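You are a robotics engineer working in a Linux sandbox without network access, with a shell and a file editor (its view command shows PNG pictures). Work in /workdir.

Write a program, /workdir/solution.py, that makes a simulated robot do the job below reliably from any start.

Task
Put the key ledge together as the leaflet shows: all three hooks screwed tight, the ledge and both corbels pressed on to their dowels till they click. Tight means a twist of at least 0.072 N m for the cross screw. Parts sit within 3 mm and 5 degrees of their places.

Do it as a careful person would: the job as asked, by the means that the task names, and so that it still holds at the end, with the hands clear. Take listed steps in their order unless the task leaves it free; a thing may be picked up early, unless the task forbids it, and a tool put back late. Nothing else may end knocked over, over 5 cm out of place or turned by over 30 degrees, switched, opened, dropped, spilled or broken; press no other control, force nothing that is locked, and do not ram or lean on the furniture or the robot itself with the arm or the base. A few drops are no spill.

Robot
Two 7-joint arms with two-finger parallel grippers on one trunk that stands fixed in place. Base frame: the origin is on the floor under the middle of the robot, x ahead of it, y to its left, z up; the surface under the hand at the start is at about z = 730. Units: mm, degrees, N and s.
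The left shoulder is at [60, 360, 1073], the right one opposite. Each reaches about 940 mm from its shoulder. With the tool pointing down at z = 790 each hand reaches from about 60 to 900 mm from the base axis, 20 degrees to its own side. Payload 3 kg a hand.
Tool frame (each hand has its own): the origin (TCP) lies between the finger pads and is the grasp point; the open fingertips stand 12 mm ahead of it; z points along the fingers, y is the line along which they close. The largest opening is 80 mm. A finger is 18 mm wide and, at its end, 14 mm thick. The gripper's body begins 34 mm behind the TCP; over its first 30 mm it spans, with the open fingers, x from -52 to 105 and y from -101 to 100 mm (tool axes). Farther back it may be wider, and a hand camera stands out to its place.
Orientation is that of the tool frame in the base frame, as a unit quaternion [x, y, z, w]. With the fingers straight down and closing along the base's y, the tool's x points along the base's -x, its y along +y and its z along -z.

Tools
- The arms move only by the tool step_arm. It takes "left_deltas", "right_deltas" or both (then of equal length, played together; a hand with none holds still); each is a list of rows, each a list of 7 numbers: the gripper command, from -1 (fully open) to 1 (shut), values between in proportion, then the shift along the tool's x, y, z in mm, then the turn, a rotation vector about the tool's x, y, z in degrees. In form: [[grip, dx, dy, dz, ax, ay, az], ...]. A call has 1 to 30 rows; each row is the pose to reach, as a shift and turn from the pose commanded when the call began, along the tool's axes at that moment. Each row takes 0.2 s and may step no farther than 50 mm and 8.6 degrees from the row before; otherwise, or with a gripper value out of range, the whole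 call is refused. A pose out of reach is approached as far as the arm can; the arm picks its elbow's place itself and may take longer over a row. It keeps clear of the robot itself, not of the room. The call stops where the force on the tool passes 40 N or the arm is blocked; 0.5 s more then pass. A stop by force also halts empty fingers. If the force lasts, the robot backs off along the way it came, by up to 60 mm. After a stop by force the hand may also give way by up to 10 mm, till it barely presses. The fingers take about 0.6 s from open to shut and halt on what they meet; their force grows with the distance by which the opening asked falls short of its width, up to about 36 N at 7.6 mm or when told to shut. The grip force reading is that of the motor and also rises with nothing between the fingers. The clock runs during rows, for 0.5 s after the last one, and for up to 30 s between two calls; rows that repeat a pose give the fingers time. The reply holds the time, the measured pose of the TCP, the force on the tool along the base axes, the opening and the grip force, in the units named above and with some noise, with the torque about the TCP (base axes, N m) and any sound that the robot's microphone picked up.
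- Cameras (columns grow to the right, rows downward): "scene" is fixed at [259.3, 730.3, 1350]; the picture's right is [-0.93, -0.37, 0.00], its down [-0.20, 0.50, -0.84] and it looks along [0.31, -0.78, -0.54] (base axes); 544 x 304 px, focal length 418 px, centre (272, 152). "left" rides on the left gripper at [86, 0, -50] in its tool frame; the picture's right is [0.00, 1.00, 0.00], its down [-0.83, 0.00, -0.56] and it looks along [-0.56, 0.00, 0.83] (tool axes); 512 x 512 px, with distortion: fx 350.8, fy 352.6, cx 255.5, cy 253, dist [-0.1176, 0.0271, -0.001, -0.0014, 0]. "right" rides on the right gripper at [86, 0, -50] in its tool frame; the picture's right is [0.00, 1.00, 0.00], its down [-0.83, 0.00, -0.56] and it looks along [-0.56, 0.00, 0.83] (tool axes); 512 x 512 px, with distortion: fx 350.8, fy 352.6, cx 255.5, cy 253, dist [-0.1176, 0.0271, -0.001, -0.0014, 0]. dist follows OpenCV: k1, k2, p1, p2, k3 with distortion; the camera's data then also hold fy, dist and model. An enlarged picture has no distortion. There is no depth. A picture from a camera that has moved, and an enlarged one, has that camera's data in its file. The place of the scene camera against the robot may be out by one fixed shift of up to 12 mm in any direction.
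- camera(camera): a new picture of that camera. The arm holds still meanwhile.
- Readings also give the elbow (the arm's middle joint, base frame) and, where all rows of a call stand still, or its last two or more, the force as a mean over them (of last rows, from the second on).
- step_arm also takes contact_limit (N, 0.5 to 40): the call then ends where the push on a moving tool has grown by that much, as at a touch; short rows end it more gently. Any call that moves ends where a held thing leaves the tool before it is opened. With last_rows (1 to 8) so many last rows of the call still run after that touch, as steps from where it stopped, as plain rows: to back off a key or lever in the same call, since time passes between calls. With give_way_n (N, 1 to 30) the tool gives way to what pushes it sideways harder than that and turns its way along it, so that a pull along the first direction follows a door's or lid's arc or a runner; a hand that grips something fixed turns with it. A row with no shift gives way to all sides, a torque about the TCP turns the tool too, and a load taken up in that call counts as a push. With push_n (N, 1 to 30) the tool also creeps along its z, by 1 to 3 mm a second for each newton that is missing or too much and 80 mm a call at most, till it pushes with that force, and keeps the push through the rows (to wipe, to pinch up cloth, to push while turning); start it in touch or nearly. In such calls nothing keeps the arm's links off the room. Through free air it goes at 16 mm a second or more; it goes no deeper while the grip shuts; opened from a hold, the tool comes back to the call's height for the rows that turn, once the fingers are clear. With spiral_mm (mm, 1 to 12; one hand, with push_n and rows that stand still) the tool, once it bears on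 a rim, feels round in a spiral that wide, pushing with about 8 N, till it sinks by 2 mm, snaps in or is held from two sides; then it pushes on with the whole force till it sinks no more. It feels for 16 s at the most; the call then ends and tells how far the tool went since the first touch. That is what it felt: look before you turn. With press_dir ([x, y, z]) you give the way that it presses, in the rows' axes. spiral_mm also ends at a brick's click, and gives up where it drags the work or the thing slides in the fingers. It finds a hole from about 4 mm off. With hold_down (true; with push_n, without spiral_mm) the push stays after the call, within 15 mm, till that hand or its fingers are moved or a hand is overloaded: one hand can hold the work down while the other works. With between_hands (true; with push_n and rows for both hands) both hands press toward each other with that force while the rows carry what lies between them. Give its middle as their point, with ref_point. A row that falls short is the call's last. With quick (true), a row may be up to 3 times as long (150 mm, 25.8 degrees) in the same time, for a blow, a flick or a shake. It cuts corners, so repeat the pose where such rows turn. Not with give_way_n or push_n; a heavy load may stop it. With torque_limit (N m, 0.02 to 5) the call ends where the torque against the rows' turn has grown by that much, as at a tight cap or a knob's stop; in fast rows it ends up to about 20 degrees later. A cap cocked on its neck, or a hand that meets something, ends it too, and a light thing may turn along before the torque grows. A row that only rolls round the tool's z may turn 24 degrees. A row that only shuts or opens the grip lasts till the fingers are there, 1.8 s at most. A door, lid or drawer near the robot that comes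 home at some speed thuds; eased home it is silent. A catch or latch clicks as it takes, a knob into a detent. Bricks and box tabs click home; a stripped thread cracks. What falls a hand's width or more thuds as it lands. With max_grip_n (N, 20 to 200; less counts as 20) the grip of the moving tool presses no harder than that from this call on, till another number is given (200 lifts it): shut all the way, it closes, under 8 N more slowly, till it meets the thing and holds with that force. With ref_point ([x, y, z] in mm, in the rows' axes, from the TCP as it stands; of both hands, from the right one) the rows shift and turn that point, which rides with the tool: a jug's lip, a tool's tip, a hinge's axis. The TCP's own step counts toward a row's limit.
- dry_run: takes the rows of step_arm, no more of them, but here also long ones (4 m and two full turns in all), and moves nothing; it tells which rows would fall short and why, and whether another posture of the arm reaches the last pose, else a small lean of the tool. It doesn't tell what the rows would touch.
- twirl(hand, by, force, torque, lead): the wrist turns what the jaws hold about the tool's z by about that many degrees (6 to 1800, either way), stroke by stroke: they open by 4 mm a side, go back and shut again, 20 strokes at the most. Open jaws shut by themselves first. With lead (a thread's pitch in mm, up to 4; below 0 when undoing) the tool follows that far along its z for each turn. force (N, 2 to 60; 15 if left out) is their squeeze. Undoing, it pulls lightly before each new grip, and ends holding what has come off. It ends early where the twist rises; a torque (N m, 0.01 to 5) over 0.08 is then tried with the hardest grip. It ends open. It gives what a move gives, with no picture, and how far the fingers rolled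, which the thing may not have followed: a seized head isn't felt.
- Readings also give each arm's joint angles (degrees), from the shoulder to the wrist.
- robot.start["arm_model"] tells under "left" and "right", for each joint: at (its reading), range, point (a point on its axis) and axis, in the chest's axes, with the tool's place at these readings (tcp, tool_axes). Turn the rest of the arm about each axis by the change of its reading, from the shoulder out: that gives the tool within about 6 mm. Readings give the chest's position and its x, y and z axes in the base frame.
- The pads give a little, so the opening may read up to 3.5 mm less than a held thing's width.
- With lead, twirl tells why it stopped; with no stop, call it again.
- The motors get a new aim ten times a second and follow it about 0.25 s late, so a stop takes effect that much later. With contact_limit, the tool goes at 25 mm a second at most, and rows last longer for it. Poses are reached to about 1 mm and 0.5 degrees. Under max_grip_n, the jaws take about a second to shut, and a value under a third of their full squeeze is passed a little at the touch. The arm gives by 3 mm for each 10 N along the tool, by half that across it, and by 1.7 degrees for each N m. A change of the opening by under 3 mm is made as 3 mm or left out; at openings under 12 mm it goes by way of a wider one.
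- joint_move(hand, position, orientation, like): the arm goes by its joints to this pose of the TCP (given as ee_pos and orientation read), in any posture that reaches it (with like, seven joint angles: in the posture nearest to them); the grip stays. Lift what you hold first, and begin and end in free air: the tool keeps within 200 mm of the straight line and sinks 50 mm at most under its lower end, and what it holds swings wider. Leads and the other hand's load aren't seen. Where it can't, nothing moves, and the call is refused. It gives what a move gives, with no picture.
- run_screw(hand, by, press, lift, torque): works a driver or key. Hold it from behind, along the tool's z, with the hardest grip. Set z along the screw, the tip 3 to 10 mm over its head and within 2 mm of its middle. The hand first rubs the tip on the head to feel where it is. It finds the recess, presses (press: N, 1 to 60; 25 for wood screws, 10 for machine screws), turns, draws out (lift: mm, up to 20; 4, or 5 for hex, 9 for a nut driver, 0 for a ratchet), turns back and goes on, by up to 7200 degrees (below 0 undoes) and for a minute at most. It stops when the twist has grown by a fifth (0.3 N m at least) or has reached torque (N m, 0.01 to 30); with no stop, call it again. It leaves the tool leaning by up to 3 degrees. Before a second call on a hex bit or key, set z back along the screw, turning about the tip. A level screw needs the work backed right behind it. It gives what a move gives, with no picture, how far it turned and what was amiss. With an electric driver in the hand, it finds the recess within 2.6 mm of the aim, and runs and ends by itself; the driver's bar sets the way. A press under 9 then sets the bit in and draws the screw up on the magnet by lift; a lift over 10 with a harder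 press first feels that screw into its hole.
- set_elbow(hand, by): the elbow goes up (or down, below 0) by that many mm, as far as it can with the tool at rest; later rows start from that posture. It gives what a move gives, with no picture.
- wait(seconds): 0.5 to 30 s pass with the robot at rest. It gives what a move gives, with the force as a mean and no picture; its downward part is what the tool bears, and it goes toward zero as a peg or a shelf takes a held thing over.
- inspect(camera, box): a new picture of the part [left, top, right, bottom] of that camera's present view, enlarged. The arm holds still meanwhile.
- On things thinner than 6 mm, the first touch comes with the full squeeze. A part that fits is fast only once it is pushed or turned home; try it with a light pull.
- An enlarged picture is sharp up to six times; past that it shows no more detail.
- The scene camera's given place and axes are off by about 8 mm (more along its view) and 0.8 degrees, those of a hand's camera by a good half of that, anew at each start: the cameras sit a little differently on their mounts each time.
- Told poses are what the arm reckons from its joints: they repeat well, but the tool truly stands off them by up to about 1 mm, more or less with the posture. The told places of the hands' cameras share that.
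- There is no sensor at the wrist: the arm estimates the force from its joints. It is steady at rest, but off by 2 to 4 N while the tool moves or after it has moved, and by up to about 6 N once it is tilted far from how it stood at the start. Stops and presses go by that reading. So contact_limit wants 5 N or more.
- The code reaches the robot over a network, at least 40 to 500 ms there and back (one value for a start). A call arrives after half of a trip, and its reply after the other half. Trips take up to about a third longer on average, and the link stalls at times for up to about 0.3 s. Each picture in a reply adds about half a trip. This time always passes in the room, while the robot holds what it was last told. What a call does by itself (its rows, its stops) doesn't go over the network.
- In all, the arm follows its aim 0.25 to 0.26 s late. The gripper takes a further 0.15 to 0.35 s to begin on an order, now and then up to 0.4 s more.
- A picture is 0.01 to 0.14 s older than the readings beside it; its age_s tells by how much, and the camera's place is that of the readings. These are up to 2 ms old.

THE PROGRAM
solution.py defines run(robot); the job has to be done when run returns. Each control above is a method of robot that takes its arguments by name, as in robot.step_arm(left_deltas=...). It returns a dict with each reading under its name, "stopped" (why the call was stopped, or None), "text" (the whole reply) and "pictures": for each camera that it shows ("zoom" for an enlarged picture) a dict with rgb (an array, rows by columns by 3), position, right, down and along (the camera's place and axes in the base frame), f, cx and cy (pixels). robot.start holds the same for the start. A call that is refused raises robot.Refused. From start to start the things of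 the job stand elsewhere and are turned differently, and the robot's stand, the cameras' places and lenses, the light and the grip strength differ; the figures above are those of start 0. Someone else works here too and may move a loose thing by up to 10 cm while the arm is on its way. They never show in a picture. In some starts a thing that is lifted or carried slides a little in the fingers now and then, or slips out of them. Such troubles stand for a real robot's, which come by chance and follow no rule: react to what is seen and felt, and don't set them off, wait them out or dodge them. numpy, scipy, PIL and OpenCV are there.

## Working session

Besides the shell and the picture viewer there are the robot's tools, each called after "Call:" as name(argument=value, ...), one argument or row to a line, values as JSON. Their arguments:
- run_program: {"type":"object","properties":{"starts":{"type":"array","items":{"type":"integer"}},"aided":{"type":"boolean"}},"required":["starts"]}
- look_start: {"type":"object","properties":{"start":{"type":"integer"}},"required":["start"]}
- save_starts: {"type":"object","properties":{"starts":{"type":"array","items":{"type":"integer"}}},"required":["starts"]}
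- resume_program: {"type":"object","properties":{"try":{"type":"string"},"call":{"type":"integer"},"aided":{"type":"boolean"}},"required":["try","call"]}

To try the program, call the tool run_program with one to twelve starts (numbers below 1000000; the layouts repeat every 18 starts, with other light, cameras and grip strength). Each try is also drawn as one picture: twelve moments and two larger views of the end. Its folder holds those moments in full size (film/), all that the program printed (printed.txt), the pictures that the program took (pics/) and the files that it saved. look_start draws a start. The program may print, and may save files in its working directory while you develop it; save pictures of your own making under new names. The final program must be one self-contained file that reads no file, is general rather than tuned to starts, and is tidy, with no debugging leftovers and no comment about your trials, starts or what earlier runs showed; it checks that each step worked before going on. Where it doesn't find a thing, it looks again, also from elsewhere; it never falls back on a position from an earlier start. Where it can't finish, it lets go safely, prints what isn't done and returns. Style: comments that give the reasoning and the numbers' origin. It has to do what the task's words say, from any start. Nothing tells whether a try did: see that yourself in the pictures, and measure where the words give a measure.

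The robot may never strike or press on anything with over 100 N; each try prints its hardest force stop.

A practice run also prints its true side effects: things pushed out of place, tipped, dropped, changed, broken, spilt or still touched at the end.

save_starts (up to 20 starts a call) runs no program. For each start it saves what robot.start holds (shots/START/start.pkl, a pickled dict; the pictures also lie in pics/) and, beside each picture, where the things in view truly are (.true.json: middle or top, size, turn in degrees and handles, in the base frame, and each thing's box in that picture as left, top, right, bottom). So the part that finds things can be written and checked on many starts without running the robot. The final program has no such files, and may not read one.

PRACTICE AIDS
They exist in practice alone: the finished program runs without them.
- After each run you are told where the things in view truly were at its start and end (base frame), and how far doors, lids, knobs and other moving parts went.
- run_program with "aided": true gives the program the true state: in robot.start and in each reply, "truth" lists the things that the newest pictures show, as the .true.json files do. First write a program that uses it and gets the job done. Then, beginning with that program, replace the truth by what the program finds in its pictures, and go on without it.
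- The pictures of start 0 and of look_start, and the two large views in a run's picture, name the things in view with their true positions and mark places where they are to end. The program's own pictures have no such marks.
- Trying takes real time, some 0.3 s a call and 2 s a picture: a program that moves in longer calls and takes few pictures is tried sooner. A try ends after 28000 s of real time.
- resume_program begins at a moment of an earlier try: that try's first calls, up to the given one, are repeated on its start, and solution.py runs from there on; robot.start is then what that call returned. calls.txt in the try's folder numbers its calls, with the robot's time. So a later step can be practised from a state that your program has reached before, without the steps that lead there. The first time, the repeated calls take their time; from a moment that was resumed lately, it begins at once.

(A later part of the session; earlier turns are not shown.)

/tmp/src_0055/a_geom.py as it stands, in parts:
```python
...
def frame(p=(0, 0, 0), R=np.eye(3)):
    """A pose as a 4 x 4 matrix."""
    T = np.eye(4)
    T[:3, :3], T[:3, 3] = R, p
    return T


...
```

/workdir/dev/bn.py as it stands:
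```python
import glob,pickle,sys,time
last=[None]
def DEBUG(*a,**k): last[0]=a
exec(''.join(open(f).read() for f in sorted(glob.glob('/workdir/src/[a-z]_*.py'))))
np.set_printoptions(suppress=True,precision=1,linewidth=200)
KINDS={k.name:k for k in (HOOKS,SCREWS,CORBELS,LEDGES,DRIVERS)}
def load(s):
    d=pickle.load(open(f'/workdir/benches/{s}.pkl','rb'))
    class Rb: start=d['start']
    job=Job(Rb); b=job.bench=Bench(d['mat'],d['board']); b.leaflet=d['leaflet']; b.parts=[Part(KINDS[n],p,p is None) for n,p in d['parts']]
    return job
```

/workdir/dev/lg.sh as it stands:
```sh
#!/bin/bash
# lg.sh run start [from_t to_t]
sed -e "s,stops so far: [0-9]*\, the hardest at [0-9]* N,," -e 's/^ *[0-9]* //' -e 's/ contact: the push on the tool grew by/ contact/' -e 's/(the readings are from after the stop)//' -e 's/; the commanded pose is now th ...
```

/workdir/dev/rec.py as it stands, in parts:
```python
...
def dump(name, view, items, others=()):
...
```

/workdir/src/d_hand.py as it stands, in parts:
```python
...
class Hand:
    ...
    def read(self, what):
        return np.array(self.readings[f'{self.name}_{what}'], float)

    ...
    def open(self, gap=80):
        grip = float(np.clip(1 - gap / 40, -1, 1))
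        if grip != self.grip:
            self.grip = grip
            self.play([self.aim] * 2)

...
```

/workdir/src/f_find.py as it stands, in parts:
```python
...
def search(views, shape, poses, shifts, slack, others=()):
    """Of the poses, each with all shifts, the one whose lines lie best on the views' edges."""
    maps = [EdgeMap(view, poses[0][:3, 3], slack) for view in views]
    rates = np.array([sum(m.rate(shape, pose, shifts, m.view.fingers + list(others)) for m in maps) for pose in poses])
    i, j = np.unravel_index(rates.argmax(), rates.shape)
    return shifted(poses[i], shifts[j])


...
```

Call:
run_program(
  starts=[39,40,42,43,44,45,46,48,49,50,52,53],
  aided=true,
)

```text
start 39: the program ran to its end; ended at 1425 s after 457 calls; force stops 0; side effects: none; picture: runs/029_start39/film.png
truly, at the start (base frame, mm): key hook middle [575.0, 252.0, 758.0], turned -86.0 degrees; key hook middle [518.0, 56.0, 755.0], turned 80.0 degrees; key hook middle [529.0, 196.0, 758.0], turned -82.0 degrees; cross screw middle [555.0, 121.0, 749.0], turned -105.0 degrees; ledge middle [815.0, 67.0, 772.0], turned -90.0 degrees; cross screw middle [601.0, 91.0, 749.0], turned 81.0 degrees; corbel middle [651.0, 394.0, 765.0], turned -76.0 degrees; corbel middle [570.0, 372.0, 765.0], turned 18.0 degrees; cross screw middle [526.0, 109.0, 741.0], turned 18.0 degrees; cross screwdriver middle [690.0, -223.0, 753.0], turned 0.0 degrees; back board middle [695.0, 67.0, 753.0], turned -90.0 degrees; blue work board middle [690.0, 67.0, 741.0], turned -90.0 degrees
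truly, at the end (base frame, mm): key hook middle [667.0, 164.0, 774.0], turned -90.0 degrees; key hook middle [667.0, -26.0, 774.0], turned -90.0 degrees; key hook middle [667.0, 69.0, 774.0], turned -90.0 degrees; ledge middle [815.0, 67.0, 772.0], turned -90.0 degrees; cross screw middle [681.0, -26.0, 751.0], turned -51.0 degrees; corbel middle [651.0, 394.0, 765.0], turned -76.0 degrees; corbel middle [570.0, 372.0, 765.0], turned 18.0 degrees; cross screw middle [680.0, 69.0, 751.0], turned 91.0 degrees; cross screwdriver middle [692.0, -221.0, 753.0], turned -1.0 degrees; back board middle [691.0, 69.0, 753.0], turned -90.0 degrees; blue work board middle [690.0, 67.0, 741.0], turned -90.0 degrees
Trouble: the right hand has no free way.
Trouble: the right hand has no free way.
Trouble: the right hand has no free way.
Trouble: the right hand has no free way.
Trouble: the right hand has no free way.
Trouble: the right hand has no free way.
Trouble: the right hand has no free way.
Trouble: the right hand has no free way.
Not done: press 2 corbel(s) on; press the ledge on.

start 40: the program ran to its end; ended at 1654 s after 631 calls; force stops 0; side effects: none; picture: runs/029_start40/film.png
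truly, at the start (base frame, mm): key hook middle [558.0, 346.0, 758.0], turned 32.0 degrees; key hook middle [525.0, 142.0, 758.0], turned -93.0 degrees; key hook middle [539.0, 21.0, 758.0], turned -107.0 degrees; ledge middle [765.0, 17.0, 772.0], turned -90.0 degrees; cross screw middle [525.0, -58.0, 749.0], turned -90.0 degrees; corbel middle [651.0, 337.0, 765.0], turned 68.0 degrees; corbel middle [496.0, 238.0, 765.0], turned -67.0 degrees; cross screwdriver middle [640.0, -273.0, 753.0], turned 0.0 degrees; back board middle [645.0, 17.0, 753.0], turned -90.0 degrees; blue work board middle [640.0, 17.0, 741.0], turned -90.0 degrees; leaflet middle [922.0, -20.0, 863.0], turned -91.0 degrees
truly, at the end (base frame, mm): key hook middle [620.0, 112.0, 774.0], turned -89.0 degrees; key hook middle [620.0, 17.0, 774.0], turned -91.0 degrees; key hook middle [619.0, -78.0, 774.0], turned -91.0 degrees; cross screw middle [633.0, 112.0, 751.0], turned -31.0 degrees; ledge middle [696.0, 16.0, 791.0], turned -90.0 degrees; cross screw middle [633.0, 17.0, 751.0], turned -66.0 degrees; corbel middle [657.0, 189.0, 784.0], turned -90.0 degrees; corbel middle [656.0, -155.0, 784.0], turned -90.0 degrees; cross screw middle [632.0, -78.0, 751.0], turned -130.0 degrees; cross screwdriver middle [641.0, -271.0, 753.0], turned -1.0 degrees
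Trouble: the hook isn't down in its pocket.
The key ledge is put together.

start 42: the program ran to its end; ended at 1574 s after 579 calls; force stops 0; side effects: none; picture: runs/029_start42/film.png
truly, at the start (base frame, mm): key hook middle [481.0, -53.0, 758.0], turned 98.0 degrees; key hook middle [769.0, 145.0, 758.0], turned 129.0 degrees; key hook middle [481.0, -200.0, 758.0], turned 108.0 degrees; ledge middle [765.0, -133.0, 772.0], turned -90.0 degrees; cross screw middle [510.0, -307.0, 749.0], turned -97.0 degrees; corbel middle [618.0, 155.0, 765.0], turned -104.0 degrees; corbel middle [705.0, 236.0, 740.0], turned -64.0 degrees; cross screwdriver middle [640.0, -423.0, 753.0], turned 0.0 degrees; back board middle [645.0, -133.0, 753.0], turned -90.0 degrees; blue work board middle [640.0, -133.0, 741.0], turned -90.0 degrees
truly, at the end (base frame, mm): key hook middle [618.0, -133.0, 774.0], turned -90.0 degrees; key hook middle [619.0, -37.0, 774.0], turned -91.0 degrees; key hook middle [618.0, -227.0, 774.0], turned -90.0 degrees; cross screw middle [632.0, -38.0, 751.0], turned -9.0 degrees; ledge middle [694.0, -133.0, 791.0], turned -90.0 degrees; cross screw middle [631.0, -228.0, 751.0], turned -12.0 degrees; corbel middle [655.0, -305.0, 784.0], turned -91.0 degrees; corbel middle [656.0, 39.0, 784.0], turned -90.0 degrees; cross screw middle [631.0, -133.0, 751.0], turned 63.0 degrees; cross screwdriver middle [641.0, -423.0, 753.0], turned 0.0 degrees; back board middle [642.0, -133.0, 753.0], turned -90.0 degrees; blue work board middle [640.0, -133.0, 741.0], turned -90.0 degrees
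The key ledge is put together.

start 43: the program ran to its end; ended at 1367 s after 524 calls; force stops 0; side effects: none; picture: runs/029_start43/film.png
truly, at the start (base frame, mm): key hook middle [515.0, 109.0, 758.0], turned 163.0 degrees; key hook middle [559.0, 175.0, 758.0], turned -124.0 degrees; key hook middle [684.0, 238.0, 750.0], turned 47.0 degrees; cross screw middle [520.0, -123.0, 749.0], turned 89.0 degrees; ledge middle [765.0, -133.0, 772.0], turned -90.0 degrees; cross screw middle [490.0, -145.0, 749.0], turned 60.0 degrees; corbel middle [785.0, 143.0, 765.0], turned 79.0 degrees; corbel middle [755.0, 205.0, 765.0], turned 128.0 degrees; cross screw middle [476.0, -285.0, 741.0], turned -123.0 degrees; cross screwdriver middle [640.0, -423.0, 753.0], turned 0.0 degrees; back board middle [645.0, -133.0, 753.0], turned -90.0 degrees; blue work board middle [640.0, -133.0, 741.0], turned -90.0 degrees
truly, at the end (base frame, mm): key hook middle [617.0, -227.0, 774.0], turned -91.0 degrees; key hook middle [618.0, -132.0, 774.0], turned -91.0 degrees; key hook middle [620.0, -37.0, 774.0], turned -91.0 degrees; cross screw middle [632.0, -37.0, 751.0], turned 97.0 degrees; ledge middle [694.0, -133.0, 791.0], turned -91.0 degrees; cross screw middle [631.0, -132.0, 751.0], turned 49.0 degrees; corbel middle [653.0, -305.0, 784.0], turned -91.0 degrees; corbel middle [657.0, 39.0, 784.0], turned -90.0 degrees; cross screw middle [630.0, -227.0, 751.0], turned -102.0 degrees; cross screwdriver middle [640.0, -423.0, 753.0], turned 0.0 degrees; back board middle [642.0, -132.0, 753.0], turned -91.0 degrees; blue work board middle [640.0, -133.0, 741.0], turned -90.0 degrees
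The key ledge is put together.

start 44: the program ran to its end; ended at 1645 s after 596 calls; force stops 0; side effects: none; picture: runs/029_start44/film.png
truly, at the start (base frame, mm): key hook middle [507.0, 94.0, 758.0], turned 54.0 degrees; key hook middle [554.0, -77.0, 758.0], turned 171.0 degrees; key hook middle [488.0, 24.0, 758.0], turned 146.0 degrees; cross screw middle [498.0, -25.0, 749.0], turned -54.0 degrees; ledge middle [765.0, -33.0, 772.0], turned -90.0 degrees; cross screw middle [550.0, -2.0, 749.0], turned 36.0 degrees; corbel middle [836.0, 213.0, 740.0], turned 142.0 degrees; corbel middle [694.0, 284.0, 765.0], turned 108.0 degrees; cross screw middle [477.0, -174.0, 741.0], turned 116.0 degrees; cross screwdriver middle [640.0, -323.0, 753.0], turned 0.0 degrees; back board middle [645.0, -33.0, 753.0], turned -90.0 degrees; blue work board middle [640.0, -33.0, 741.0], turned -90.0 degrees
truly, at the end (base frame, mm): key hook middle [618.0, 62.0, 774.0], turned -90.0 degrees; key hook middle [618.0, -128.0, 774.0], turned -90.0 degrees; key hook middle [619.0, -33.0, 774.0], turned -91.0 degrees; cross screw middle [631.0, -32.0, 751.0], turned 65.0 degrees; ledge middle [694.0, -32.0, 791.0], turned -90.0 degrees; cross screw middle [631.0, 63.0, 751.0], turned -2.0 degrees; corbel middle [656.0, -204.0, 784.0], turned -90.0 degrees; corbel middle [655.0, 140.0, 784.0], turned -90.0 degrees; cross screw middle [631.0, -127.0, 751.0], turned -178.0 degrees; cross screwdriver middle [642.0, -321.0, 753.0], turned -1.0 degrees
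Trouble: the hook doesn't sit in the hand as it should.
The key ledge is put together.

start 45: the program ran to its end; ended at 1798 s after 590 calls; force stops 0; side effects: none; picture: runs/029_start45/film.png
truly, at the start (base frame, mm): key hook middle [704.0, 228.0, 758.0], turned -70.0 degrees; key hook middle [603.0, -33.0, 758.0], turned -88.0 degrees; key hook middle [606.0, 216.0, 758.0], turned 131.0 degrees; cross screw middle [618.0, 9.0, 749.0], turned -37.0 degrees; ledge middle [865.0, -83.0, 772.0], turned -90.0 degrees; cross screw middle [614.0, -270.0, 749.0], turned 113.0 degrees; corbel middle [850.0, 218.0, 765.0], turned 177.0 degrees; corbel middle [730.0, 285.0, 757.0], turned 128.0 degrees; cross screw middle [643.0, -71.0, 749.0], turned -40.0 degrees; cross screwdriver middle [740.0, -373.0, 753.0], turned 0.0 degrees; back board middle [745.0, -83.0, 753.0], turned -90.0 degrees; blue work board middle [740.0, -83.0, 741.0], turned -90.0 degrees
truly, at the end (base frame, mm): key hook middle [720.0, 12.0, 774.0], turned -90.0 degrees; key hook middle [719.0, -178.0, 774.0], turned -90.0 degrees; key hook middle [720.0, -82.0, 774.0], turned -90.0 degrees; cross screw middle [733.0, 12.0, 751.0], turned -175.0 degrees; ledge middle [796.0, -83.0, 791.0], turned -90.0 degrees; cross screw middle [732.0, -178.0, 751.0], turned -147.0 degrees; corbel middle [756.0, -255.0, 784.0], turned -90.0 degrees; corbel middle [757.0, 89.0, 784.0], turned -90.0 degrees; cross screw middle [733.0, -83.0, 751.0], turned 71.0 degrees; cross screwdriver middle [740.0, -372.0, 753.0], turned 0.0 degrees
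The key ledge is put together.

start 46: the program ran to its end; ended at 1496 s after 566 calls; force stops 0; side effects: none; picture: runs/029_start46/film.png
truly, at the start (base frame, mm): key hook middle [500.0, 45.0, 758.0], turned -30.0 degrees; key hook middle [525.0, -8.0, 758.0], turned -93.0 degrees; key hook middle [502.0, 118.0, 758.0], turned 70.0 degrees; cross screw middle [482.0, -5.0, 741.0], turned 19.0 degrees; ledge middle [765.0, -133.0, 772.0], turned -90.0 degrees; corbel middle [552.0, 187.0, 765.0], turned 36.0 degrees; corbel middle [776.0, 131.0, 765.0], turned -36.0 degrees; cross screw middle [478.0, -37.0, 741.0], turned -50.0 degrees; back board middle [645.0, -133.0, 753.0], turned -90.0 degrees; blue work board middle [640.0, -133.0, 741.0], turned -90.0 degrees; cross screwdriver middle [640.0, -423.0, 753.0], turned 0.0 degrees; leaflet middle [926.0, -76.0, 863.0], turned -87.0 degrees
truly, at the end (base frame, mm): key hook middle [618.0, -133.0, 774.0], turned -91.0 degrees; key hook middle [617.0, -228.0, 774.0], turned -90.0 degrees; key hook middle [619.0, -38.0, 774.0], turned -90.0 degrees; cross screw middle [631.0, -38.0, 751.0], turned 40.0 degrees; ledge middle [694.0, -134.0, 791.0], turned -90.0 degrees; cross screw middle [630.0, -228.0, 751.0], turned -67.0 degrees; corbel middle [656.0, 38.0, 784.0], turned -91.0 degrees; corbel middle [654.0, -306.0, 784.0], turned -90.0 degrees; cross screw middle [631.0, -133.0, 751.0], turned -56.0 degrees; cross screwdriver middle [641.0, -423.0, 753.0], turned 0.0 degrees; back board middle [642.0, -134.0, 753.0], turned -90.0 degrees; blue work board middle [640.0, -133.0, 741.0], turned -90.0 degrees
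The key ledge is put together.

start 48: the program ran to its end; ended at 1655 s after 574 calls; force stops 0; side effects: none; picture: runs/029_start48/film.png
truly, at the start (base frame, mm): key hook middle [497.0, 18.0, 758.0], turned 86.0 degrees; key hook middle [513.0, 106.0, 758.0], turned -165.0 degrees; key hook middle [770.0, 162.0, 758.0], turned 5.0 degrees; cross screw middle [481.0, -22.0, 741.0], turned 128.0 degrees; ledge middle [765.0, -133.0, 772.0], turned -90.0 degrees; cross screw middle [525.0, -73.0, 749.0], turned -73.0 degrees; corbel middle [671.0, 190.0, 765.0], turned -62.0 degrees; corbel middle [583.0, 174.0, 765.0], turned -32.0 degrees; cross screw middle [524.0, -104.0, 749.0], turned 137.0 degrees; back board middle [645.0, -133.0, 753.0], turned -90.0 degrees; cross screwdriver middle [640.0, -423.0, 753.0], turned 0.0 degrees; blue work board middle [640.0, -133.0, 741.0], turned -90.0 degrees
truly, at the end (base frame, mm): key hook middle [618.0, -227.0, 774.0], turned -91.0 degrees; key hook middle [618.0, -132.0, 774.0], turned -90.0 degrees; key hook middle [618.0, -37.0, 774.0], turned -90.0 degrees; cross screw middle [631.0, -37.0, 751.0], turned 143.0 degrees; ledge middle [694.0, -132.0, 791.0], turned -90.0 degrees; cross screw middle [631.0, -132.0, 751.0], turned -127.0 degrees; corbel middle [656.0, 40.0, 784.0], turned -90.0 degrees; corbel middle [655.0, -304.0, 784.0], turned -90.0 degrees; cross screw middle [631.0, -227.0, 751.0], turned -108.0 degrees; cross screwdriver middle [641.0, -420.0, 753.0], turned 0.0 degrees; back board middle [642.0, -132.0, 753.0], turned -90.0 degrees; blue work board middle [640.0, -133.0, 741.0], turned -90.0 degrees
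Trouble: the right hand has lost its load.
Trouble: the right hand has lost its load.
The key ledge is put together.

start 49: the program ran to its end; ended at 1586 s after 583 calls; force stops 0; side effects: none; picture: runs/029_start49/film.png
truly, at the start (base frame, mm): key hook middle [516.0, 216.0, 758.0], turned -99.0 degrees; key hook middle [525.0, 92.0, 758.0], turned -93.0 degrees; key hook middle [525.0, 32.0, 758.0], turned -88.0 degrees; cross screw middle [473.0, -44.0, 733.0], turned 96.0 degrees; ledge middle [765.0, -33.0, 772.0], turned -90.0 degrees; cross screw middle [503.0, -197.0, 749.0], turned 25.0 degrees; corbel middle [707.0, 343.0, 740.0], turned -15.0 degrees; corbel middle [606.0, 306.0, 765.0], turned 169.0 degrees; cross screw middle [488.0, -136.0, 749.0], turned -45.0 degrees; back board middle [645.0, -33.0, 753.0], turned -90.0 degrees; blue work board middle [640.0, -33.0, 741.0], turned -90.0 degrees; cross screwdriver middle [640.0, -323.0, 753.0], turned 0.0 degrees
truly, at the end (base frame, mm): key hook middle [620.0, 62.0, 774.0], turned -91.0 degrees; key hook middle [620.0, -32.0, 774.0], turned -90.0 degrees; key hook middle [618.0, -127.0, 774.0], turned -91.0 degrees; cross screw middle [633.0, 62.0, 751.0], turned -128.0 degrees; ledge middle [695.0, -33.0, 791.0], turned -90.0 degrees; cross screw middle [631.0, -128.0, 751.0], turned 66.0 degrees; corbel middle [655.0, -205.0, 784.0], turned -90.0 degrees; cross screw middle [632.0, -33.0, 751.0], turned -19.0 degrees; cross screwdriver middle [641.0, -321.0, 753.0], turned -1.0 degrees
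The key ledge is put together.

start 50: the program ran to its end; ended at 2399 s after 698 calls; force stops 1, the hardest at 44 N; side effects: kl driver is still touched; picture: runs/029_start50/film.png
truly, at the start (base frame, mm): key hook middle [531.0, 44.0, 758.0], turned -79.0 degrees; key hook middle [603.0, 316.0, 758.0], turned -50.0 degrees; key hook middle [491.0, 193.0, 738.0], turned -15.0 degrees; cross screw middle [601.0, 42.0, 749.0], turned -73.0 degrees; ledge middle [815.0, 17.0, 772.0], turned -90.0 degrees; cross screw middle [560.0, 185.0, 749.0], turned 75.0 degrees; corbel middle [700.0, 346.0, 765.0], turned 113.0 degrees; corbel middle [778.0, 351.0, 765.0], turned -48.0 degrees; cross screw middle [525.0, -173.0, 741.0], turned -100.0 degrees; cross screwdriver middle [690.0, -273.0, 753.0], turned 0.0 degrees; back board middle [695.0, 17.0, 753.0], turned -90.0 degrees; blue work board middle [690.0, 17.0, 741.0], turned -90.0 degrees; leaflet middle [974.0, 34.0, 863.0], turned -90.0 degrees
truly, at the end (base frame, mm): key hook middle [671.0, 18.0, 774.0], turned -90.0 degrees; key hook middle [670.0, 113.0, 774.0], turned -90.0 degrees; key hook middle [671.0, -77.0, 774.0], turned -90.0 degrees; cross screw middle [683.0, 18.0, 751.0], turned 178.0 degrees; ledge middle [816.0, 17.0, 772.0], turned -90.0 degrees; cross screw middle [683.0, 113.0, 751.0], turned -32.0 degrees; corbel middle [701.0, 346.0, 765.0], turned 113.0 degrees; corbel middle [778.0, 351.0, 765.0], turned -48.0 degrees; cross screw middle [684.0, -77.0, 756.0], turned 20.0 degrees; cross screwdriver middle [683.0, 16.0, 862.0], turned -97.0 degrees; back board middle [694.0, 18.0, 753.0], turned -90.0 degrees; blue work board middle [691.0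, 17.0, 741.0], turned -90.0 degrees; leaflet middle [974.0, 34.0, 863.0], turned -90.0 degrees
Trouble: the left hand has lost its load.
Trouble: the left hand has lost its load.
Trouble: the left hand has lost its load.
Trouble: the screw doesn't get tight.
(watch, [], [], 0.3)[0]:
       ~~~~~~~~~~~~~^^^^^^^^^^^^^^^^^^^^
  File "solution.py", line 2490, in time_up
    def time_up(*a): raise TimeUp()
                     ^^^^^^^^^^^^^^
<run_path>.TimeUp

start 52: the program ran to its end; ended at 2404 s after 751 calls; force stops 0; side effects: none; picture: runs/029_start52/film.png
truly, at the start (base frame, mm): key hook middle [474.0, -120.0, 756.0], turned 143.0 degrees; key hook middle [748.0, 289.0, 750.0], turned -73.0 degrees; key hook middle [490.0, -284.0, 758.0], turned 124.0 degrees; cross screw middle [480.0, -180.0, 741.0], turned -178.0 degrees; ledge middle [765.0, -83.0, 772.0], turned -90.0 degrees; cross screw middle [500.0, -245.0, 749.0], turned -170.0 degrees; corbel middle [701.0, 221.0, 765.0], turned -74.0 degrees; corbel middle [527.0, 236.0, 765.0], turned -47.0 degrees; cross screw middle [524.0, -57.0, 749.0], turned -139.0 degrees; cross screwdriver middle [640.0, -373.0, 753.0], turned 0.0 degrees; back board middle [645.0, -83.0, 753.0], turned -90.0 degrees; blue work board middle [640.0, -83.0, 741.0], turned -90.0 degrees; leaflet middle [935.0, -168.0, 863.0], turned -90.0 degrees
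truly, at the end (base frame, mm): key hook middle [621.0, -84.0, 774.0], turned -90.0 degrees; key hook middle [621.0, 12.0, 774.0], turned -90.0 degrees; key hook middle [621.0, -178.0, 774.0], turned -90.0 degrees; cross screw middle [634.0, -84.0, 751.0], turned 174.0 degrees; ledge middle [697.0, -84.0, 791.0], turned -90.0 degrees; cross screw middle [634.0, -179.0, 751.0], turned -67.0 degrees; corbel middle [657.0, -256.0, 784.0], turned -90.0 degrees; corbel middle [658.0, 88.0, 784.0], turned -90.0 degrees; cross screw middle [634.0, 11.0, 751.0], turned -20.0 degrees; cross screwdriver middle [640.0, -375.0, 754.0], turned 2.0 degrees
Trouble: the right hand has lost its load.
Trouble: the right hand has lost its load.
The key ledge is put together.

start 53: the program ran to its end; ended at 2030 s after 734 calls; force stops 0; side effects: none; picture: runs/029_start53/film.png
truly, at the start (base frame, mm): key hook middle [494.0, 123.0, 738.0], turned 176.0 degrees; key hook middle [594.0, 69.0, 758.0], turned 87.0 degrees; key hook middle [820.0, 275.0, 758.0], turned -23.0 degrees; cross screw middle [536.0, -165.0, 749.0], turned -1.0 degrees; ledge middle [815.0, 17.0, 772.0], turned -90.0 degrees; cross screw middle [538.0, -64.0, 749.0], turned -11.0 degrees; corbel middle [686.0, 328.0, 765.0], turned -89.0 degrees; corbel middle [539.0, 283.0, 765.0], turned 142.0 degrees; cross screw middle [612.0, -1.0, 749.0], turned -43.0 degrees; back board middle [695.0, 17.0, 753.0], turned -90.0 degrees; blue work board middle [690.0, 17.0, 741.0], turned -90.0 degrees; cross screwdriver middle [690.0, -273.0, 753.0], turned 0.0 degrees
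truly, at the end (base frame, mm): key hook middle [669.0, 16.0, 774.0], turned -89.0 degrees; key hook middle [670.0, -79.0, 774.0], turned -89.0 degrees; key hook middle [668.0, 111.0, 774.0], turned -89.0 degrees; cross screw middle [683.0, -78.0, 751.0], turned -4.0 degrees; ledge middle [745.0, 18.0, 791.0], turned -89.0 degrees; cross screw middle [682.0, 17.0, 751.0], turned 10.0 degrees; corbel middle [703.0, 189.0, 784.0], turned -89.0 degrees; corbel middle [708.0, -155.0, 784.0], turned -89.0 degrees; cross screwdriver middle [690.0, -271.0, 746.0], turned -1.0 degrees
Trouble: the left hand has lost its load.
Trouble: the left hand has lost its load.
Trouble: the right hand has lost its load.
Trouble: the left hand has lost its load.
The key ledge is put together.
```

```bash
cd /workdir; W=260 dev/lg.sh 029 39 | tail -42
```

```text
t1228 head [0.05 0.36 -0.47] 1.00 tip [1.15 0.49 171.88] #65
 [417 run_screw t=1293.5] turned: 889.0
t1294 driven [-2.85 2.3 20.77] [0.54 0.68 -0.] 149.40 
 [419 set_elbow t=1297.3] left hand out of reach, approached as far as the arm can: row 1
t1303 load screwdriver [0.16 -0.01 0.] [0.01 0.4 0.] 0.77 31.70 #66
t1303 board [-0.34 -0.32 0.22] 0.35 0.96 828.00 
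t1306 hole [0.31 -0.14 -0.57] 0.97 #67
t1306 head [-0.05 0.24 -2.76] 0.98 tip [2.5 0.44 171.87] #68
 [426 run_screw t=1349.8] turned: 331.0 | stopped: the twist has grown
t1350 driven [0.88 1.17 14.44] [0.81 -0.79 0.] 43.07 
 [428 set_elbow t=1353.1] left hand out of reach, approached as far as the arm can: row 1
t1353 DONE put the screwdriver back 
 TRUE hook(667,164,774)y-90t0 hook(667,-26,774)y-90t0 hook(667,69,774)y-90t0 screw(680,164,751)y-173t0 ledge(815,67,772)y-90t0 screw(681,-26,751)y-51t0 corbel(651,394,765)y-76t0 corbel(570,372,765)y18t0 screw(680,69,751)y91t0 screwd(683,-25,891)y43t87 board(69
t1361 load screwdriver [-0.02 -0.01 0.28] [0.03 0.22 -0.] 0.80 31.70 #69
t1370 handover [0.01 0.8 0.57] 0.40 0.61 #70
t1376 taker at [0.4 0.27 -0.44]
t1378 taken 30.20 [1.4 0.3 1.4] [0.4 -1. 0.9]
t1394 load screwdriver [0.04 -0.19 0.45] [0.01 -0.35 -0.22] 0.82 30.20 #71
 [446 step_arm t=1401.8] stopped in row 14 (right hand): the force on the tool changed by as much as was asked
t1402 put screwdriver [0.44 -0.12 0.77] [1.3 -1.9 2.8]
t1406 sight screwdriver [0.92 1.67 1.32] [-0.01 -1.11 -0.98] 0.71 #72
t1406 DONE press 2 corbel(s) on 
 TRUE hook(667,164,774)y-90t0 hook(667,-26,774)y-90t0 hook(667,69,774)y-90t0 screw(680,164,751)y-173t0 ledge(815,67,772)y-90t0 screw(681,-26,751)y-51t0 corbel(651,394,765)y-76t0 corbel(570,372,765)y18t0 screw(680,69,751)y91t0 screwd(692,-221,753)y-1t0 board(69
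t1406 leg left True 6 20.00 0.04 0.26 [2. 0. 25.]
t1406 UNWIND right [16.9 33.6 -4.1 111.1 4.8 38.7 -170.] [654.1 -223.67 813.9] [450. -363.06 1000.]
t1415 TROUBLE the right hand has no free way 
 TRUE hook(667,164,774)y-90t0 hook(667,-26,774)y-90t0 hook(667,69,774)y-90t0 screw(680,164,751)y-173t0 ledge(815,67,772)y-90t0 screw(681,-26,751)y-51t0 corbel(651,394,765)y-76t0 corbel(570,372,765)y18t0 screw(680,69,751)y91t0 screwd(692,-221,753)y-1t0 board(69
t1418 TROUBLE the right hand has no free way 
 TRUE hook(667,164,774)y-90t0 hook(667,-26,774)y-90t0 hook(667,69,774)y-90t0 screw(680,164,751)y-173t0 ledge(815,67,772)y-90t0 screw(681,-26,751)y-51t0 corbel(651,394,765)y-76t0 corbel(570,372,765)y18t0 screw(680,69,751)y91t0 screwd(692,-221,753)y-1t0 board(69
t1421 TROUBLE the right hand has no free way 
 TRUE hook(667,164,774)y-90t0 hook(667,-26,774)y-90t0 hook(667,69,774)y-90t0 screw(680,164,751)y-173t0 ledge(815,67,772)y-90t0 screw(681,-26,751)y-51t0 corbel(651,394,765)y-76t0 corbel(570,372,765)y18t0 screw(680,69,751)y91t0 screwd(692,-221,753)y-1t0 board(69
t1423 TROUBLE the right hand has no free way 
 TRUE hook(667,164,774)y-90t0 hook(667,-26,774)y-90t0 hook(667,69,774)y-90t0 screw(680,164,751)y-173t0 ledge(815,67,772)y-90t0 screw(681,-26,751)y-51t0 corbel(651,394,765)y-76t0 corbel(570,372,765)y18t0 screw(680,69,751)y91t0 screwd(692,-221,753)y-1t0 board(69
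t1424 TROUBLE the right hand has no free way 
 TRUE hook(667,164,774)y-90t0 hook(667,-26,774)y-90t0 hook(667,69,774)y-90t0 screw(680,164,751)y-173t0 ledge(815,67,772)y-90t0 screw(681,-26,751)y-51t0 corbel(651,394,765)y-76t0 corbel(570,372,765)y18t0 screw(680,69,751)y91t0 screwd(692,-221,753)y-1t0 board(69
t1424 TROUBLE the right hand has no free way 
 TRUE hook(667,164,774)y-90t0 hook(667,-26,774)y-90t0 hook(667,69,774)y-90t0 screw(680,164,751)y-173t0 ledge(815,67,772)y-90t0 screw(681,-26,751)y-51t0 corbel(651,394,765)y-76t0 corbel(570,372,765)y18t0 screw(680,69,751)y91t0 screwd(692,-221,753)y-1t0 board(69
t1424 TROUBLE the right hand has no free way 
 TRUE hook(667,164,774)y-90t0 hook(667,-26,774)y-90t0 hook(667,69,774)y-90t0 screw(680,164,751)y-173t0 ledge(815,67,772)y-90t0 screw(681,-26,751)y-51t0 corbel(651,394,765)y-76t0 corbel(570,372,765)y18t0 screw(680,69,751)y91t0 screwd(692,-221,753)y-1t0 board(69
t1424 TROUBLE the right hand has no free way 
 TRUE hook(667,164,774)y-90t0 hook(667,-26,774)y-90t0 hook(667,69,774)y-90t0 screw(680,164,751)y-173t0 ledge(815,67,772)y-90t0 screw(681,-26,751)y-51t0 corbel(651,394,765)y-76t0 corbel(570,372,765)y18t0 screw(680,69,751)y91t0 screwd(692,-221,753)y-1t0 board(69
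end; robot time 1424.5 cpu 27
```

```bash
cd /workdir && W=330 dev/lg.sh 029 50 | grep -vE "review|elbow|   now|board \[" | awk '/tighten 3/{p=1} p' | head -150
```

```text
t571 DONE tighten 3 screw(s) 
 TRUE hook(670,19,774)y-90t0 hook(671,114,774)y-90t0 hook(670,-77,774)y-90t0 screw(683,19,756)y-58t0 ledge(815,17,772)y-90t0 screw(684,114,756)y-15t0 corbel(700,346,765)y113t0 corbel(778,351,765)y-48t0 screw(683,-76,756)y20t0 board(694,19,753)y-90t0 board(690,17,741)y-90t0
t571 leg right True 6 31 6.62 35.00 [1.97 0. -38.35]
t577 sight screwdriver [-0.97 -0.63 0.04] [-0. -0.03 -0.19] 0.85 #32
t585 gripped right 31.00 31 [0.19 -0.43 0.59] lean 6.65 [-0.6 2.6 1.5]
t592 now [-3. 14.8 26.8 134. 44.5 27.4 -123.6]
t594 load screwdriver [0.29 -0.32 -1.05] [0.08 0.81 -0.2] 0.89 31.00 #33
t599 now [1.6 -21.2 -13. 151.6 -6.7 49.4 -6.]
t604 handover [-1. 1.23 -2.74] 1.30 0.85 #34
t608 taker at [-0.2 0.29 -0.42]
t611 taken 33.00 [-4.1 0.9 2.1] [0.7 -1.4 -1.2]
t623 load screwdriver [-0.42 -0.33 0.18] [-0.11 -0.08 -0.] 0.82 33.00 #35
t626 hole [0.53 -0.15 -0.42] 0.96 #36
t626 head [-0.02 0.17 -0.12] 1.00 tip [-0.46 0.01 172.12] #37
 [341 run_screw t=698.4] turned: 1019.0
t698 driven [-2.49 11.51 16.12] [-0.63 1.4 0.] 175.07 
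t706 load screwdriver [0.16 -0.03 0.14] [-0.13 1.01 0.] 0.82 33.00 #38
t708 hole [0.35 -0.57 -0.62] 0.93 #39
t708 head [0.25 0.24 0.11] 1.00 tip [2.73 0.36 172.24] #40
 [352 run_screw t=752.1] turned: 0.0 | stopped: the bit has found no recess
t752 driven [-3.47 0.92 21.47] [1.14 1.47 -0.] 125.74 
t755 odd stop the bit has found no recess 
t755 UNWIND left [73.7 55.8 -72.3 91.3 53.3 76.1 118.9] [682.6 113.7 965.5] [682.79 110.16 979.06]
 [356 joint_move t=758.0] | stopped (left hand): the force on the tool passed its limit at 44 N 
t760 now [45.7 22.8 -31.8 114.6 15.5 46.9 106.8]
t767 load screwdriver [0.05 0.23 -1.29] [-0.07 9.2 -0.04] 0.76 31.70 #41
t770 hole [0.04 -0.38 0.5] 0.79 #42
t770 head [0.27 0.22 0.48] 0.98 tip [30.28 0.77 168.3] #43
 [370 run_screw t=834.2] | turned: 111.0
t834 driven [-3.28 -1.97 22.05] [6.35 6.15 -0.] 133.96 
t845 load screwdriver [0.13 0.02 -0.03] [0.39 -0.22 -0.07] 0.82 31.70 #44
t853 handover [1.22 2.02 1.23] 0.47 0.62 #45
t858 taker at [-1.06 0.19 0.37]
t860 taken 30.40 [-1.6 0.1 1.1] [-2.4 0.5 0.]
t872 load screwdriver [1.35 -0.08 -1.77] [-0. 0.57 0.02] 0.89 30.40 #46
t880 handover [-0.69 1.28 -1.84] 0.46 0.80 #47
t885 taker at [-0.05 0.56 -0.02]
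t887 taken 31.70 [-5.4 1.4 1.5] [0.9 -1.3 -0.4]
 [398 step_arm t=898.0] | stopped in row 7 (left hand): the held thing left the tool
t898 TROUBLE the left hand has lost its load 
 TRUE hook(670,19,774)y-90t0 hook(670,113,774)y-90t0 hook(670,-77,774)y-90t0 ledge(815,17,772)y-90t0 screw(683,113,755)y-45t0 corbel(700,346,765)y113t0 corbel(778,351,765)y-48t0 screw(683,-77,756)y20t0 screwd(541,11,753)y-109t7 board(694,18,753)y-90t0 board(690,17,741)y-90t0
t909 now [-4. -17.1 14.8 152. 5.1 43.4 11.7]
t920 orange [545.26 25.16 741.65] [578.26 97.16 765.65] [0.48 0.23]
t920 driver [543.44 14.68 743.83] [-0.37 -0.91 -0.2] 0.34 1830.00 
t966 now [-5.7 13.9 1.3 119.8 10.8 44.3 -79.]
t990 orange [541.25 23.16 745.64] [568.25 104.16 754.64] [0.41 0.36]
t990 driver [544. 12.95 748.26] [-0.33 -0.94 -0.08] 0.55 4905.00 
t990 leg right True 6 31 5.45 35.00 [1.97 0. -38.35]
t998 sight screwdriver [0.43 1.3 0.02] [-0.51 0.18 -0.45] 0.72 #48
t1007 gripped right 31.40 31 [-0.48 -0.35 -0.58] lean 5.99 [-0.3 0.7 0.7]
t1013 load screwdriver [1.38 -0.25 -2.22] [-0.07 1.47 0.51] 0.88 31.40 #49
t1020 now [45.6 -16. -33.5 145.4 24.7 44.6 -57.3]
t1023 handover [-1.23 1.57 -2.56] 1.23 0.82 #50
t1028 taker at [0.03 -0.53 -0.17]
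t1030 taken 33.00 [-0.8 0.9 0.5] [-3.9 -2.5 -1.1]
t1042 load screwdriver [-0.04 -0.34 0.34] [-0.33 0.05 -0.01] 0.83 32.70 #51
t1045 hole [0.33 -0.61 0.17] 0.80 #52
t1045 head [0.16 0.26 -0.42] 1.00 tip [0.09 0.66 171.53] #53
 [477 run_screw t=1118.5] | turned: 838.0
t1118 driven [-3.27 2.13 21.54] [0.97 0.77 -0.] 144.36 
t1127 load screwdriver [0.1 -0.03 0.07] [-0.19 0.76 0.] 0.81 32.70 #54
t1129 hole [0.19 -0.71 -0.7] 0.95 #55
t1129 head [0.08 0.3 -2.69] 0.98 tip [2.45 1.2 171.58] #56
 [488 run_screw t=1196.4] | turned: 0.0 | stopped: the bit has found no recess
t1196 driven [0.83 -3.4 16.09] [-1.18 0.35 0.] -76.68 
t1199 odd stop the bit has found no recess 
t1202 load screwdriver [0.07 0.02 0.1] [-0. 0.68 0.] 0.81 32.30 #57
t1204 hole [-0.01 -0.74 -0.35] 0.91 #58
t1204 head [0.07 0.22 -2.77] 1.00 tip [4.57 1.24 171.64] #59
 [497 run_screw t=1270.0] | turned: 0.0 | stopped: the bit has found no recess
t1270 driven [-1.83 -1.35 18.71] [-1.48 0.16 0.] -77.18 
t1273 odd stop the bit has found no recess 
t1277 load screwdriver [0.19 0.15 0.23] [0.16 0.28 -0.] 0.81 31.70 #60
t1285 handover [1.39 2.44 1.31] 0.51 0.70 #61
t1290 taker at [-0.88 -0.66 0.18]
t1292 taken 30.40 [-4.6 -1.8 -0.3] [0.2 -0.5 -0.2]
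t1304 load screwdriver [0.7 -0.1 -1.22] [-0. 0.03 -0.09] 0.85 30.40 #62
t1312 handover [-0.65 0.87 -1.67] 0.33 0.78 #63
t1316 taker at [-0.32 -0.42 -0.26]
t1318 taken 31.70 [-0.8 0.1 1.8] [-2.3 -0.9 0.]
t1331 load screwdriver [-1.04 -0.12 1.08] [0.05 0.25 -0.] 0.83 31.70 #64
t1333 hole [0.13 -0.71 -0.67] 0.94 #65
t1333 head [0.12 0.32 -3.] 1.00 tip [-0.72 -0.27 172.57] #66
 [530 run_screw t=1398.0] | turned: 0.0 | stopped: the bit has found no recess
t1398 driven [-3.45 2.69 17.54] [0.76 0.51 -0.] 67.57 
t1401 odd stop the bit has found no recess 
t1407 load screwdriver [-0.03 0. 0.07] [0.02 0.09 -0.] 0.82 31.70 #67
t1409 hole [0.31 -0.66 -0.5] 0.95 #68
t1409 head [0.13 0.23 -3.29] 0.98 tip [-0.48 -0.32 172.64] #69
 [542 run_screw t=1479.9] | turned: 211.0
t1480 driven [-2.36 1.61 18.61] [-0.07 0.66 0.] 130.10 
t1489 load screwdriver [-0.02 0.01 0.09] [0.02 0.19 -0.] 0.83 31.70 #70
t1491 hole [0.2 -0.35 0.68] 0.87 #71
t1491 head [0.1 0.11 -3.81] 0.96 tip [0.08 -0.36 172.73] #72
 [553 run_screw t=1515.7] | turned: 5.0 | stopped: the twist has grown
t1516 driven [-1.29 -0.23 13.69] [-0.01 0.36 0.] 146.39 
t1519 DONE tighten 2 screw(s) 
 TRUE hook(670,18,774)y-90t0 hook(669,113,774)y-90t0 hook(670,-77,774)y-90t0 screw(683,18,756)y-58t0 ledge(815,17,772)y-90t0 screw(682,113,751)y-32t0 corbel(700,346,765)y113t0 corbel(778,351,765)y-48t0 screw(683,-77,756)y20t0 screwd(680,116,892)y144t87 board(694,18,753)y-90t0 board(690,17,741)y-90t0
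t1524 load screwdriver [0.01 0. -0.13] [-0.09 0.12 0.] 0.80 31.70 #73
t1527 hole [0.53 -0.28 -0.89] 0.99 #74
t1527 head [-0.3 0.31 0.64] 0.98 tip [0.45 -0.1 172.6] #75
 [563 run_screw t=1587.5] | turned: 41.0
t1588 driven [-2.38 1.94 23.22] [-0.14 0.81 0.] 131.99 
t1596 load screwdriver [-0. 0.01 -0.03] [0.05 0.26 -0.] 0.82 31.70 #76
t1599 hole [0.57 -0.26 -0.92] 0.99 #77
t1599 head [-0.3 0.23 0.52] 0.98 tip [1.22 -0.23 172.56] #78
 [575 run_screw t=1657.5] | turned: 51.0
t1658 driven [-2.51 1.06 22.59] [-0.2 1.06 0.] 137.55 
t1666 load screwdriver [0.13 0.02 -0.04] [-0. 0.16 -0.] 0.80 31.70 #79
t1669 hole [0.65 -0.19 -0.96] 0.98 #80
t1669 head [-0.33 0.34 0.4] 0.98 tip [1.84 -0.21 172.51] #81
 [590 run_screw t=1741.9] | turned: 0.0 | stopped: the bit has found no recess
t1742 driven [0.48 -0.32 17.43] [-1.15 -0.26 0.] -96.49 
t1745 odd stop the bit has found no recess 
t1747 load screwdriver [-0.07 0. 0.05] [0.02 -0.22 -0.] 0.77 31.70 #82
t1749 hole [0.66 -0.34 -0.78] 0.98 #83
t1749 head [-0.3 0.36 -0.09] 1.00 tip [1.11 -0.28 172.57] #84
 [600 run_screw t=1815.3] | turned: 0.0 | stopped: the bit has found no recess
t1815 driven [-0.27 -1.01 17.13] [-1.23 -0.13 0.] -100.87 
t1818 odd stop the bit has found no recess 
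t1821 load screwdriver [0.09 -0. -0.01] [-0. -0.01 0.] 0.80 31.70 #85
t1823 hole [0.51 -0.53 -0.94] 0.99 #86
t1823 head [-0.31 0.34 0.07] 0.98 tip [1.18 -0.28 172.56] #87
 [613 run_screw t=1882.1] | turned: 41.0
t1882 driven [-1.47 1.6 21.88] [-0.09 0.66 0.] 133.08 
t1891 load screwdriver [-0.04 0.01 -0.03] [0.01 0.15 -0.] 0.79 31.70 #88
t1894 hole [0.52 -0.02 -0.49] 0.97 #89
t1894 head [-0.27 0.29 -1.94] 0.96 tip [1.59 -0.31 172.53] #90
 [622 run_screw t=1959.6] | turned: 0.0 | stopped: the bit has found no recess
t1960 driven [0.4 0.17 16.46] [-1.53 -0.27 0.] -87.73 
t1962 odd stop the bit has found no recess 
t1965 load screwdriver [0.08 -0.01 0.08] [0.03 -0.09 -0.] 0.78 31.70 #91
t1967 hole [0.97 -0.16 -0.59] 0.99 #92
t1967 head [-0.28 0.36 -1.9] 0.98 tip [1.4 -0.41 172.61] #93
 [637 run_screw t=2039.3] | turned: 0.0 | stopped: the bit has found no recess
t2039 driven [0.72 0.53 16.31] [-0.86 -0.16 0.] -112.52 
t2042 odd stop the bit has found no recess 
t2045 load screwdriver [-0.04 -0. -0.02] [0.04 -0.1 -0.] 0.77 31.70 #94
t2047 hole [0.43 -0.58 -1.01] 0.98 #95
t2047 head [-0.22 0.33 -0.86] 1.00 tip [1.04 -0.54 172.59] #96
 [649 run_screw t=2108.0] | turned: 41.0
t2108 driven [-2.2 1.49 21.09] [0.03 1.23 -0.] 133.99 
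t2117 load screwdriver [0.07 -0.01 0.03] [-0.04 0.16 0.] 0.80 31.70 #97
t2119 hole [0.73 -0.05 -0.36] 0.99 #98
t2119 head [-0.27 0.29 -2.65] 0.98 tip [1.6 -0.42 172.61] #99
 [660 run_screw t=2187.5] | turned: 0.0 | stopped: the bit has found no recess
t2188 driven [0.65 -0.14 15.3] [-0.84 -0.43 0.] -97.54 
t2190 odd stop the bit has found no recess 
t2190 TROUBLE the screw doesn't get tight 
 TRUE hook(671,18,774)y-90t0 hook(670,113,774)y-90t0 hook(671,-77,774)y-90t0 screw(683,18,753)y-10t0 ledge(815,17,772)y-90t0 screw(683,113,751)y-32t0 corbel(700,346,765)y113t0 corbel(778,351,765)y-48t0 screw(684,-77,756)y20t0 screwd(682,16,893)y-98t86 board(694,18,753)y-90t0 board(690,17,741)y-90t0
```

```bash
cd /workdir && cat dev/rs.py | head -40; for d in runs/029_start*; do echo -n "$d: "; grep -E "run_screw" $d/log.txt | sed -E 's/.*turned: ([0-9-]+)\.0/\1/; s/ \| stopped: the twist has grown/T/; s/ \| stopped: the bit has found no recess/x/' | tr '\n' ' '; echo; done
```

```text
import pickle,sys,glob,re,numpy as np
for f in sorted(glob.glob(f'runs/{sys.argv[1]}_start*/tape.pkl')):
    st,tape=pickle.load(open(f,'rb')); last=dict(st); out=[]
    for n,(name,kw,r) in enumerate(tape,1):
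        if isinstance(r,str): continue
        if name=='run_screw':
            h=kw['hand']; j0=last[h+'_joint angles']; j1=r[h+'_joint angles']
            t=re.search(r'turned: (\S+)',r['text'])
            out.append(f"{h[0]}{j0[6]:.0f}>{j1[6]:.0f}:{float(t.group(1)):.0f}{'!' if r['stopped'] else ''}")
        last.update({k:v for k,v in r.items() if v is not None})
    print(f[9:16],' '.join(out))
runs/029_start39: 61x 917 473 521T 878 898 253T 929 889 331T 
runs/029_start40: 596 898 343T 221x 59 | stopped: the bit has left its recess 483 888 184T 949 918 186T 
runs/029_start42: 473 939 571T 958 354 596T 919 373 101x 397T 
runs/029_start43: 938 999 243T 978 999 173T 898 383 626T 
runs/029_start44: 574 824 632 99T 854 919 171T 542 0x 572 532 386T 
runs/029_start45: 838 999 238T 483 999 571T 221 968 665 4T 
runs/029_start46: 939 998 228T 899 453 615T 898 483 581T 
runs/029_start48: 627 999 0x 163T 969 221 51 0x 365T 0x 788 987 188T 
runs/029_start49: 828 889 169T 0x 846 969 273T 383 809 483 118T 
runs/029_start50: 1019 0x 111 838 0x 0x 0x 211 5T 41 51 0x 0x 41 0x 0x 41 0x 41 51     reply = hand.call('run_screw', hand=hand.name, by=7200, press=10, lift=4, torque=SCREW_TORQUE) 
runs/029_start52: 534 51x 483 708T 353x 502 0x 889 386T 5T 0T 798 0x 0x 626 609T 
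runs/029_start53: 756 101x 0x 928 62T 132 778 919 168T 789 888 243T 
```

```bash
cd /workdir && python3 - <<'EOF'
import cv2,numpy as np,glob
fs=[glob.glob(f'runs/029_start50/d{n:03d}_*.jpg')[0] for n in (76,78,84,87)]
print(fs)
cv2.imwrite('/tmp/a.png',np.hstack([cv2.resize(cv2.imread(f),(480,480)) for f in fs]))
EOF
```

```text
['runs/029_start50/d076_load.jpg', 'runs/029_start50/d078_head.jpg', 'runs/029_start50/d084_head.jpg', 'runs/029_start50/d087_head.jpg']
```

View /tmp/a.png

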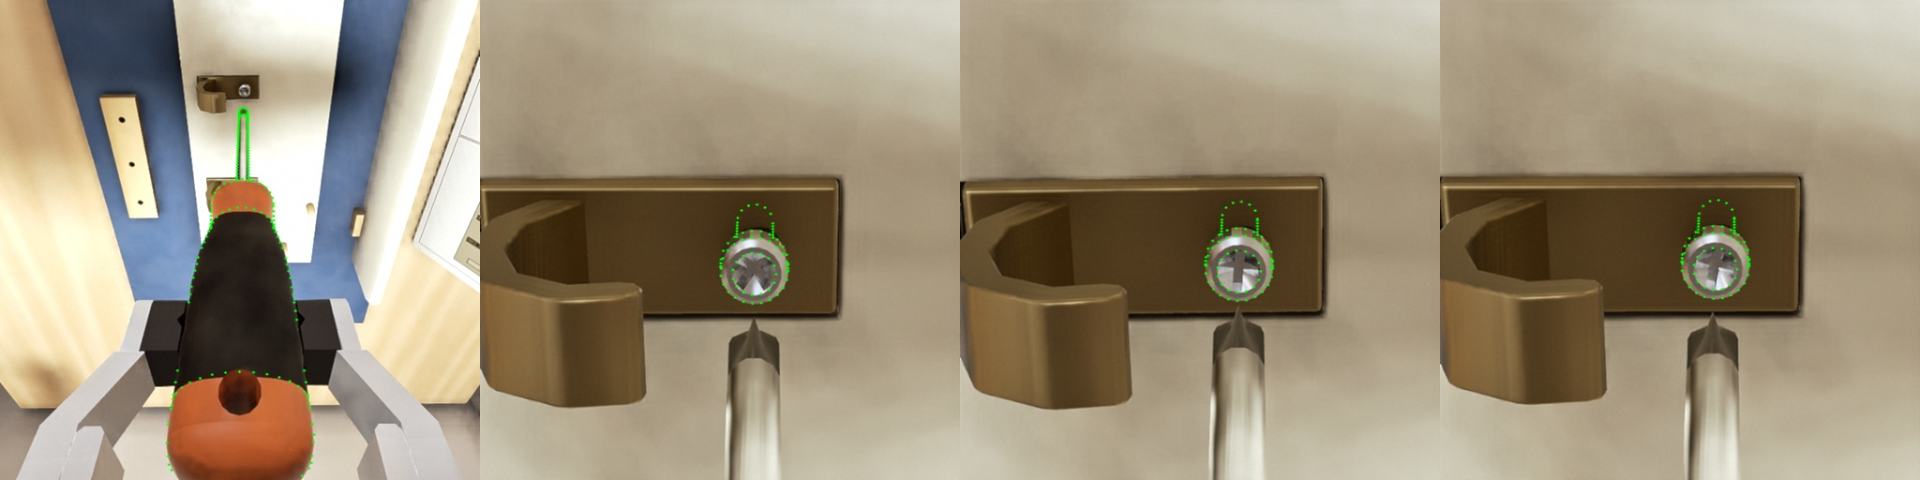

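```bash
cd /workdir && cat > dev/rs2.py <<'EOF'
exec(open('/workdir/dev/bn.py').read())
import re
rows=[]
for f in sorted(glob.glob('runs/02[4679]_start*/tape.pkl')):
    st,tape=pickle.load(open(f,'rb')); last_=dict(st); tr={}
    for n,(name,kw,r) in enumerate(tape,1):
        if isinstance(r,str): continue
        if name=='run_screw':
            h=kw['hand']; t=re.search(r'turned: (\S+)',r['text'])
            P=lambda d: frame(d[h+'_ee_pos'],Rotation.from_quat(d[h+'_orientation']).as_matrix())
            rows.append(dict(run=f[5:-9],n=n,h=h,kw=kw,turned=float(t.group(1)) if t else 0,stop=r['stopped'],dt=r['time']-last_['time'],p0=P(last_),p1=P(r),f0=np.array(last_[h+'_force']),t0=np.array(last_[h+'_torque']),f1=np.array(r[h+'_force']),ff=last_[h+'_finger_force'],gap=last_[h+'_finger_gap'],j0=last_[h+'_joint angles'],j1=r[h+'_joint angles'],truth=tr,text=r['text']))
        last_.update({k:v for k,v in r.items() if v is not None})
        if r.get('truth'): tr=r['truth']
pickle.dump(rows,open('/tmp/stints.pkl','wb'))
print(len(rows)); 
for t in rows[-1]['truth']:
    if 'screw' in t['name']: print(t)
print(rows[-1]['text'][:1500])
EOF
timeout 250 python3 dev/rs2.py
```

```text
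330
{'name': 'cross screw', 'centre': [683.0, -78.0, 752.0], 'size': [9.0, 9.0, 22.0], 'yaw': 138.0, 'tilt': 0, 'foot_top_z': [741.0, 763.0]}
{'name': 'cross screw', 'centre': [682.0, 17.0, 751.0], 'size': [9.0, 9.0, 22.0], 'yaw': 9.0, 'tilt': 0, 'foot_top_z': [740.0, 762.0]}
{'name': 'cross screw', 'centre': [681.0, 112.0, 751.0], 'size': [9.0, 9.0, 22.0], 'yaw': 140.0, 'tilt': 0, 'foot_top_z': [740.0, 762.0]}
{'name': 'cross screwdriver', 'centre': [680.0, -76.0, 871.0], 'size': [204.0, 34.0, 31.0], 'yaw': 129.0, 'tilt': 86, 'foot_top_z': [768.0, 974.0], 'handles': [[683.0, -79.0, 928.0]]}
time: 1803.6
left_ee_pos: [682.6, -77.8, 932.0]
left_orientation: [0.716, 0.698, -0.005, 0.007]
left_force: [1.9, -2.1, -0.1]
left_torque: [0.13, 0.25, -0.23]
left_finger_gap: 31.6
left_finger_force: 34.1
left_joint angles: [24.2, 48.4, 16.7, 67.8, -12.9, 64.8, -50.6]
left_elbow: [314.1, 220.1, 1223.1]
right_ee_pos: [449.4, -412.7, 1000.1]
right_orientation: [0.0, 1.0, 0.001, -0.001]
right_force: [1.1, -0.8, -0.6]
right_torque: [0.27, 0.05, 0.12]
right_finger_gap: 60.2
right_finger_force: 0.0
right_joint angles: [-27.8, -22.7, 20.3, 152.2, 10.2, 49.8, -15.5]
right_elbow: [28.9, -311.0, 1394.2]
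chest position: [0.1, -0.1, 1072.9]
chest axes: [[1.0, 0.0, -0.0001], [0.0, 1.0, 0.0], [0.0001, 0.0, 1.0]]
turned: 243.0
stopped: the twist has grown
```

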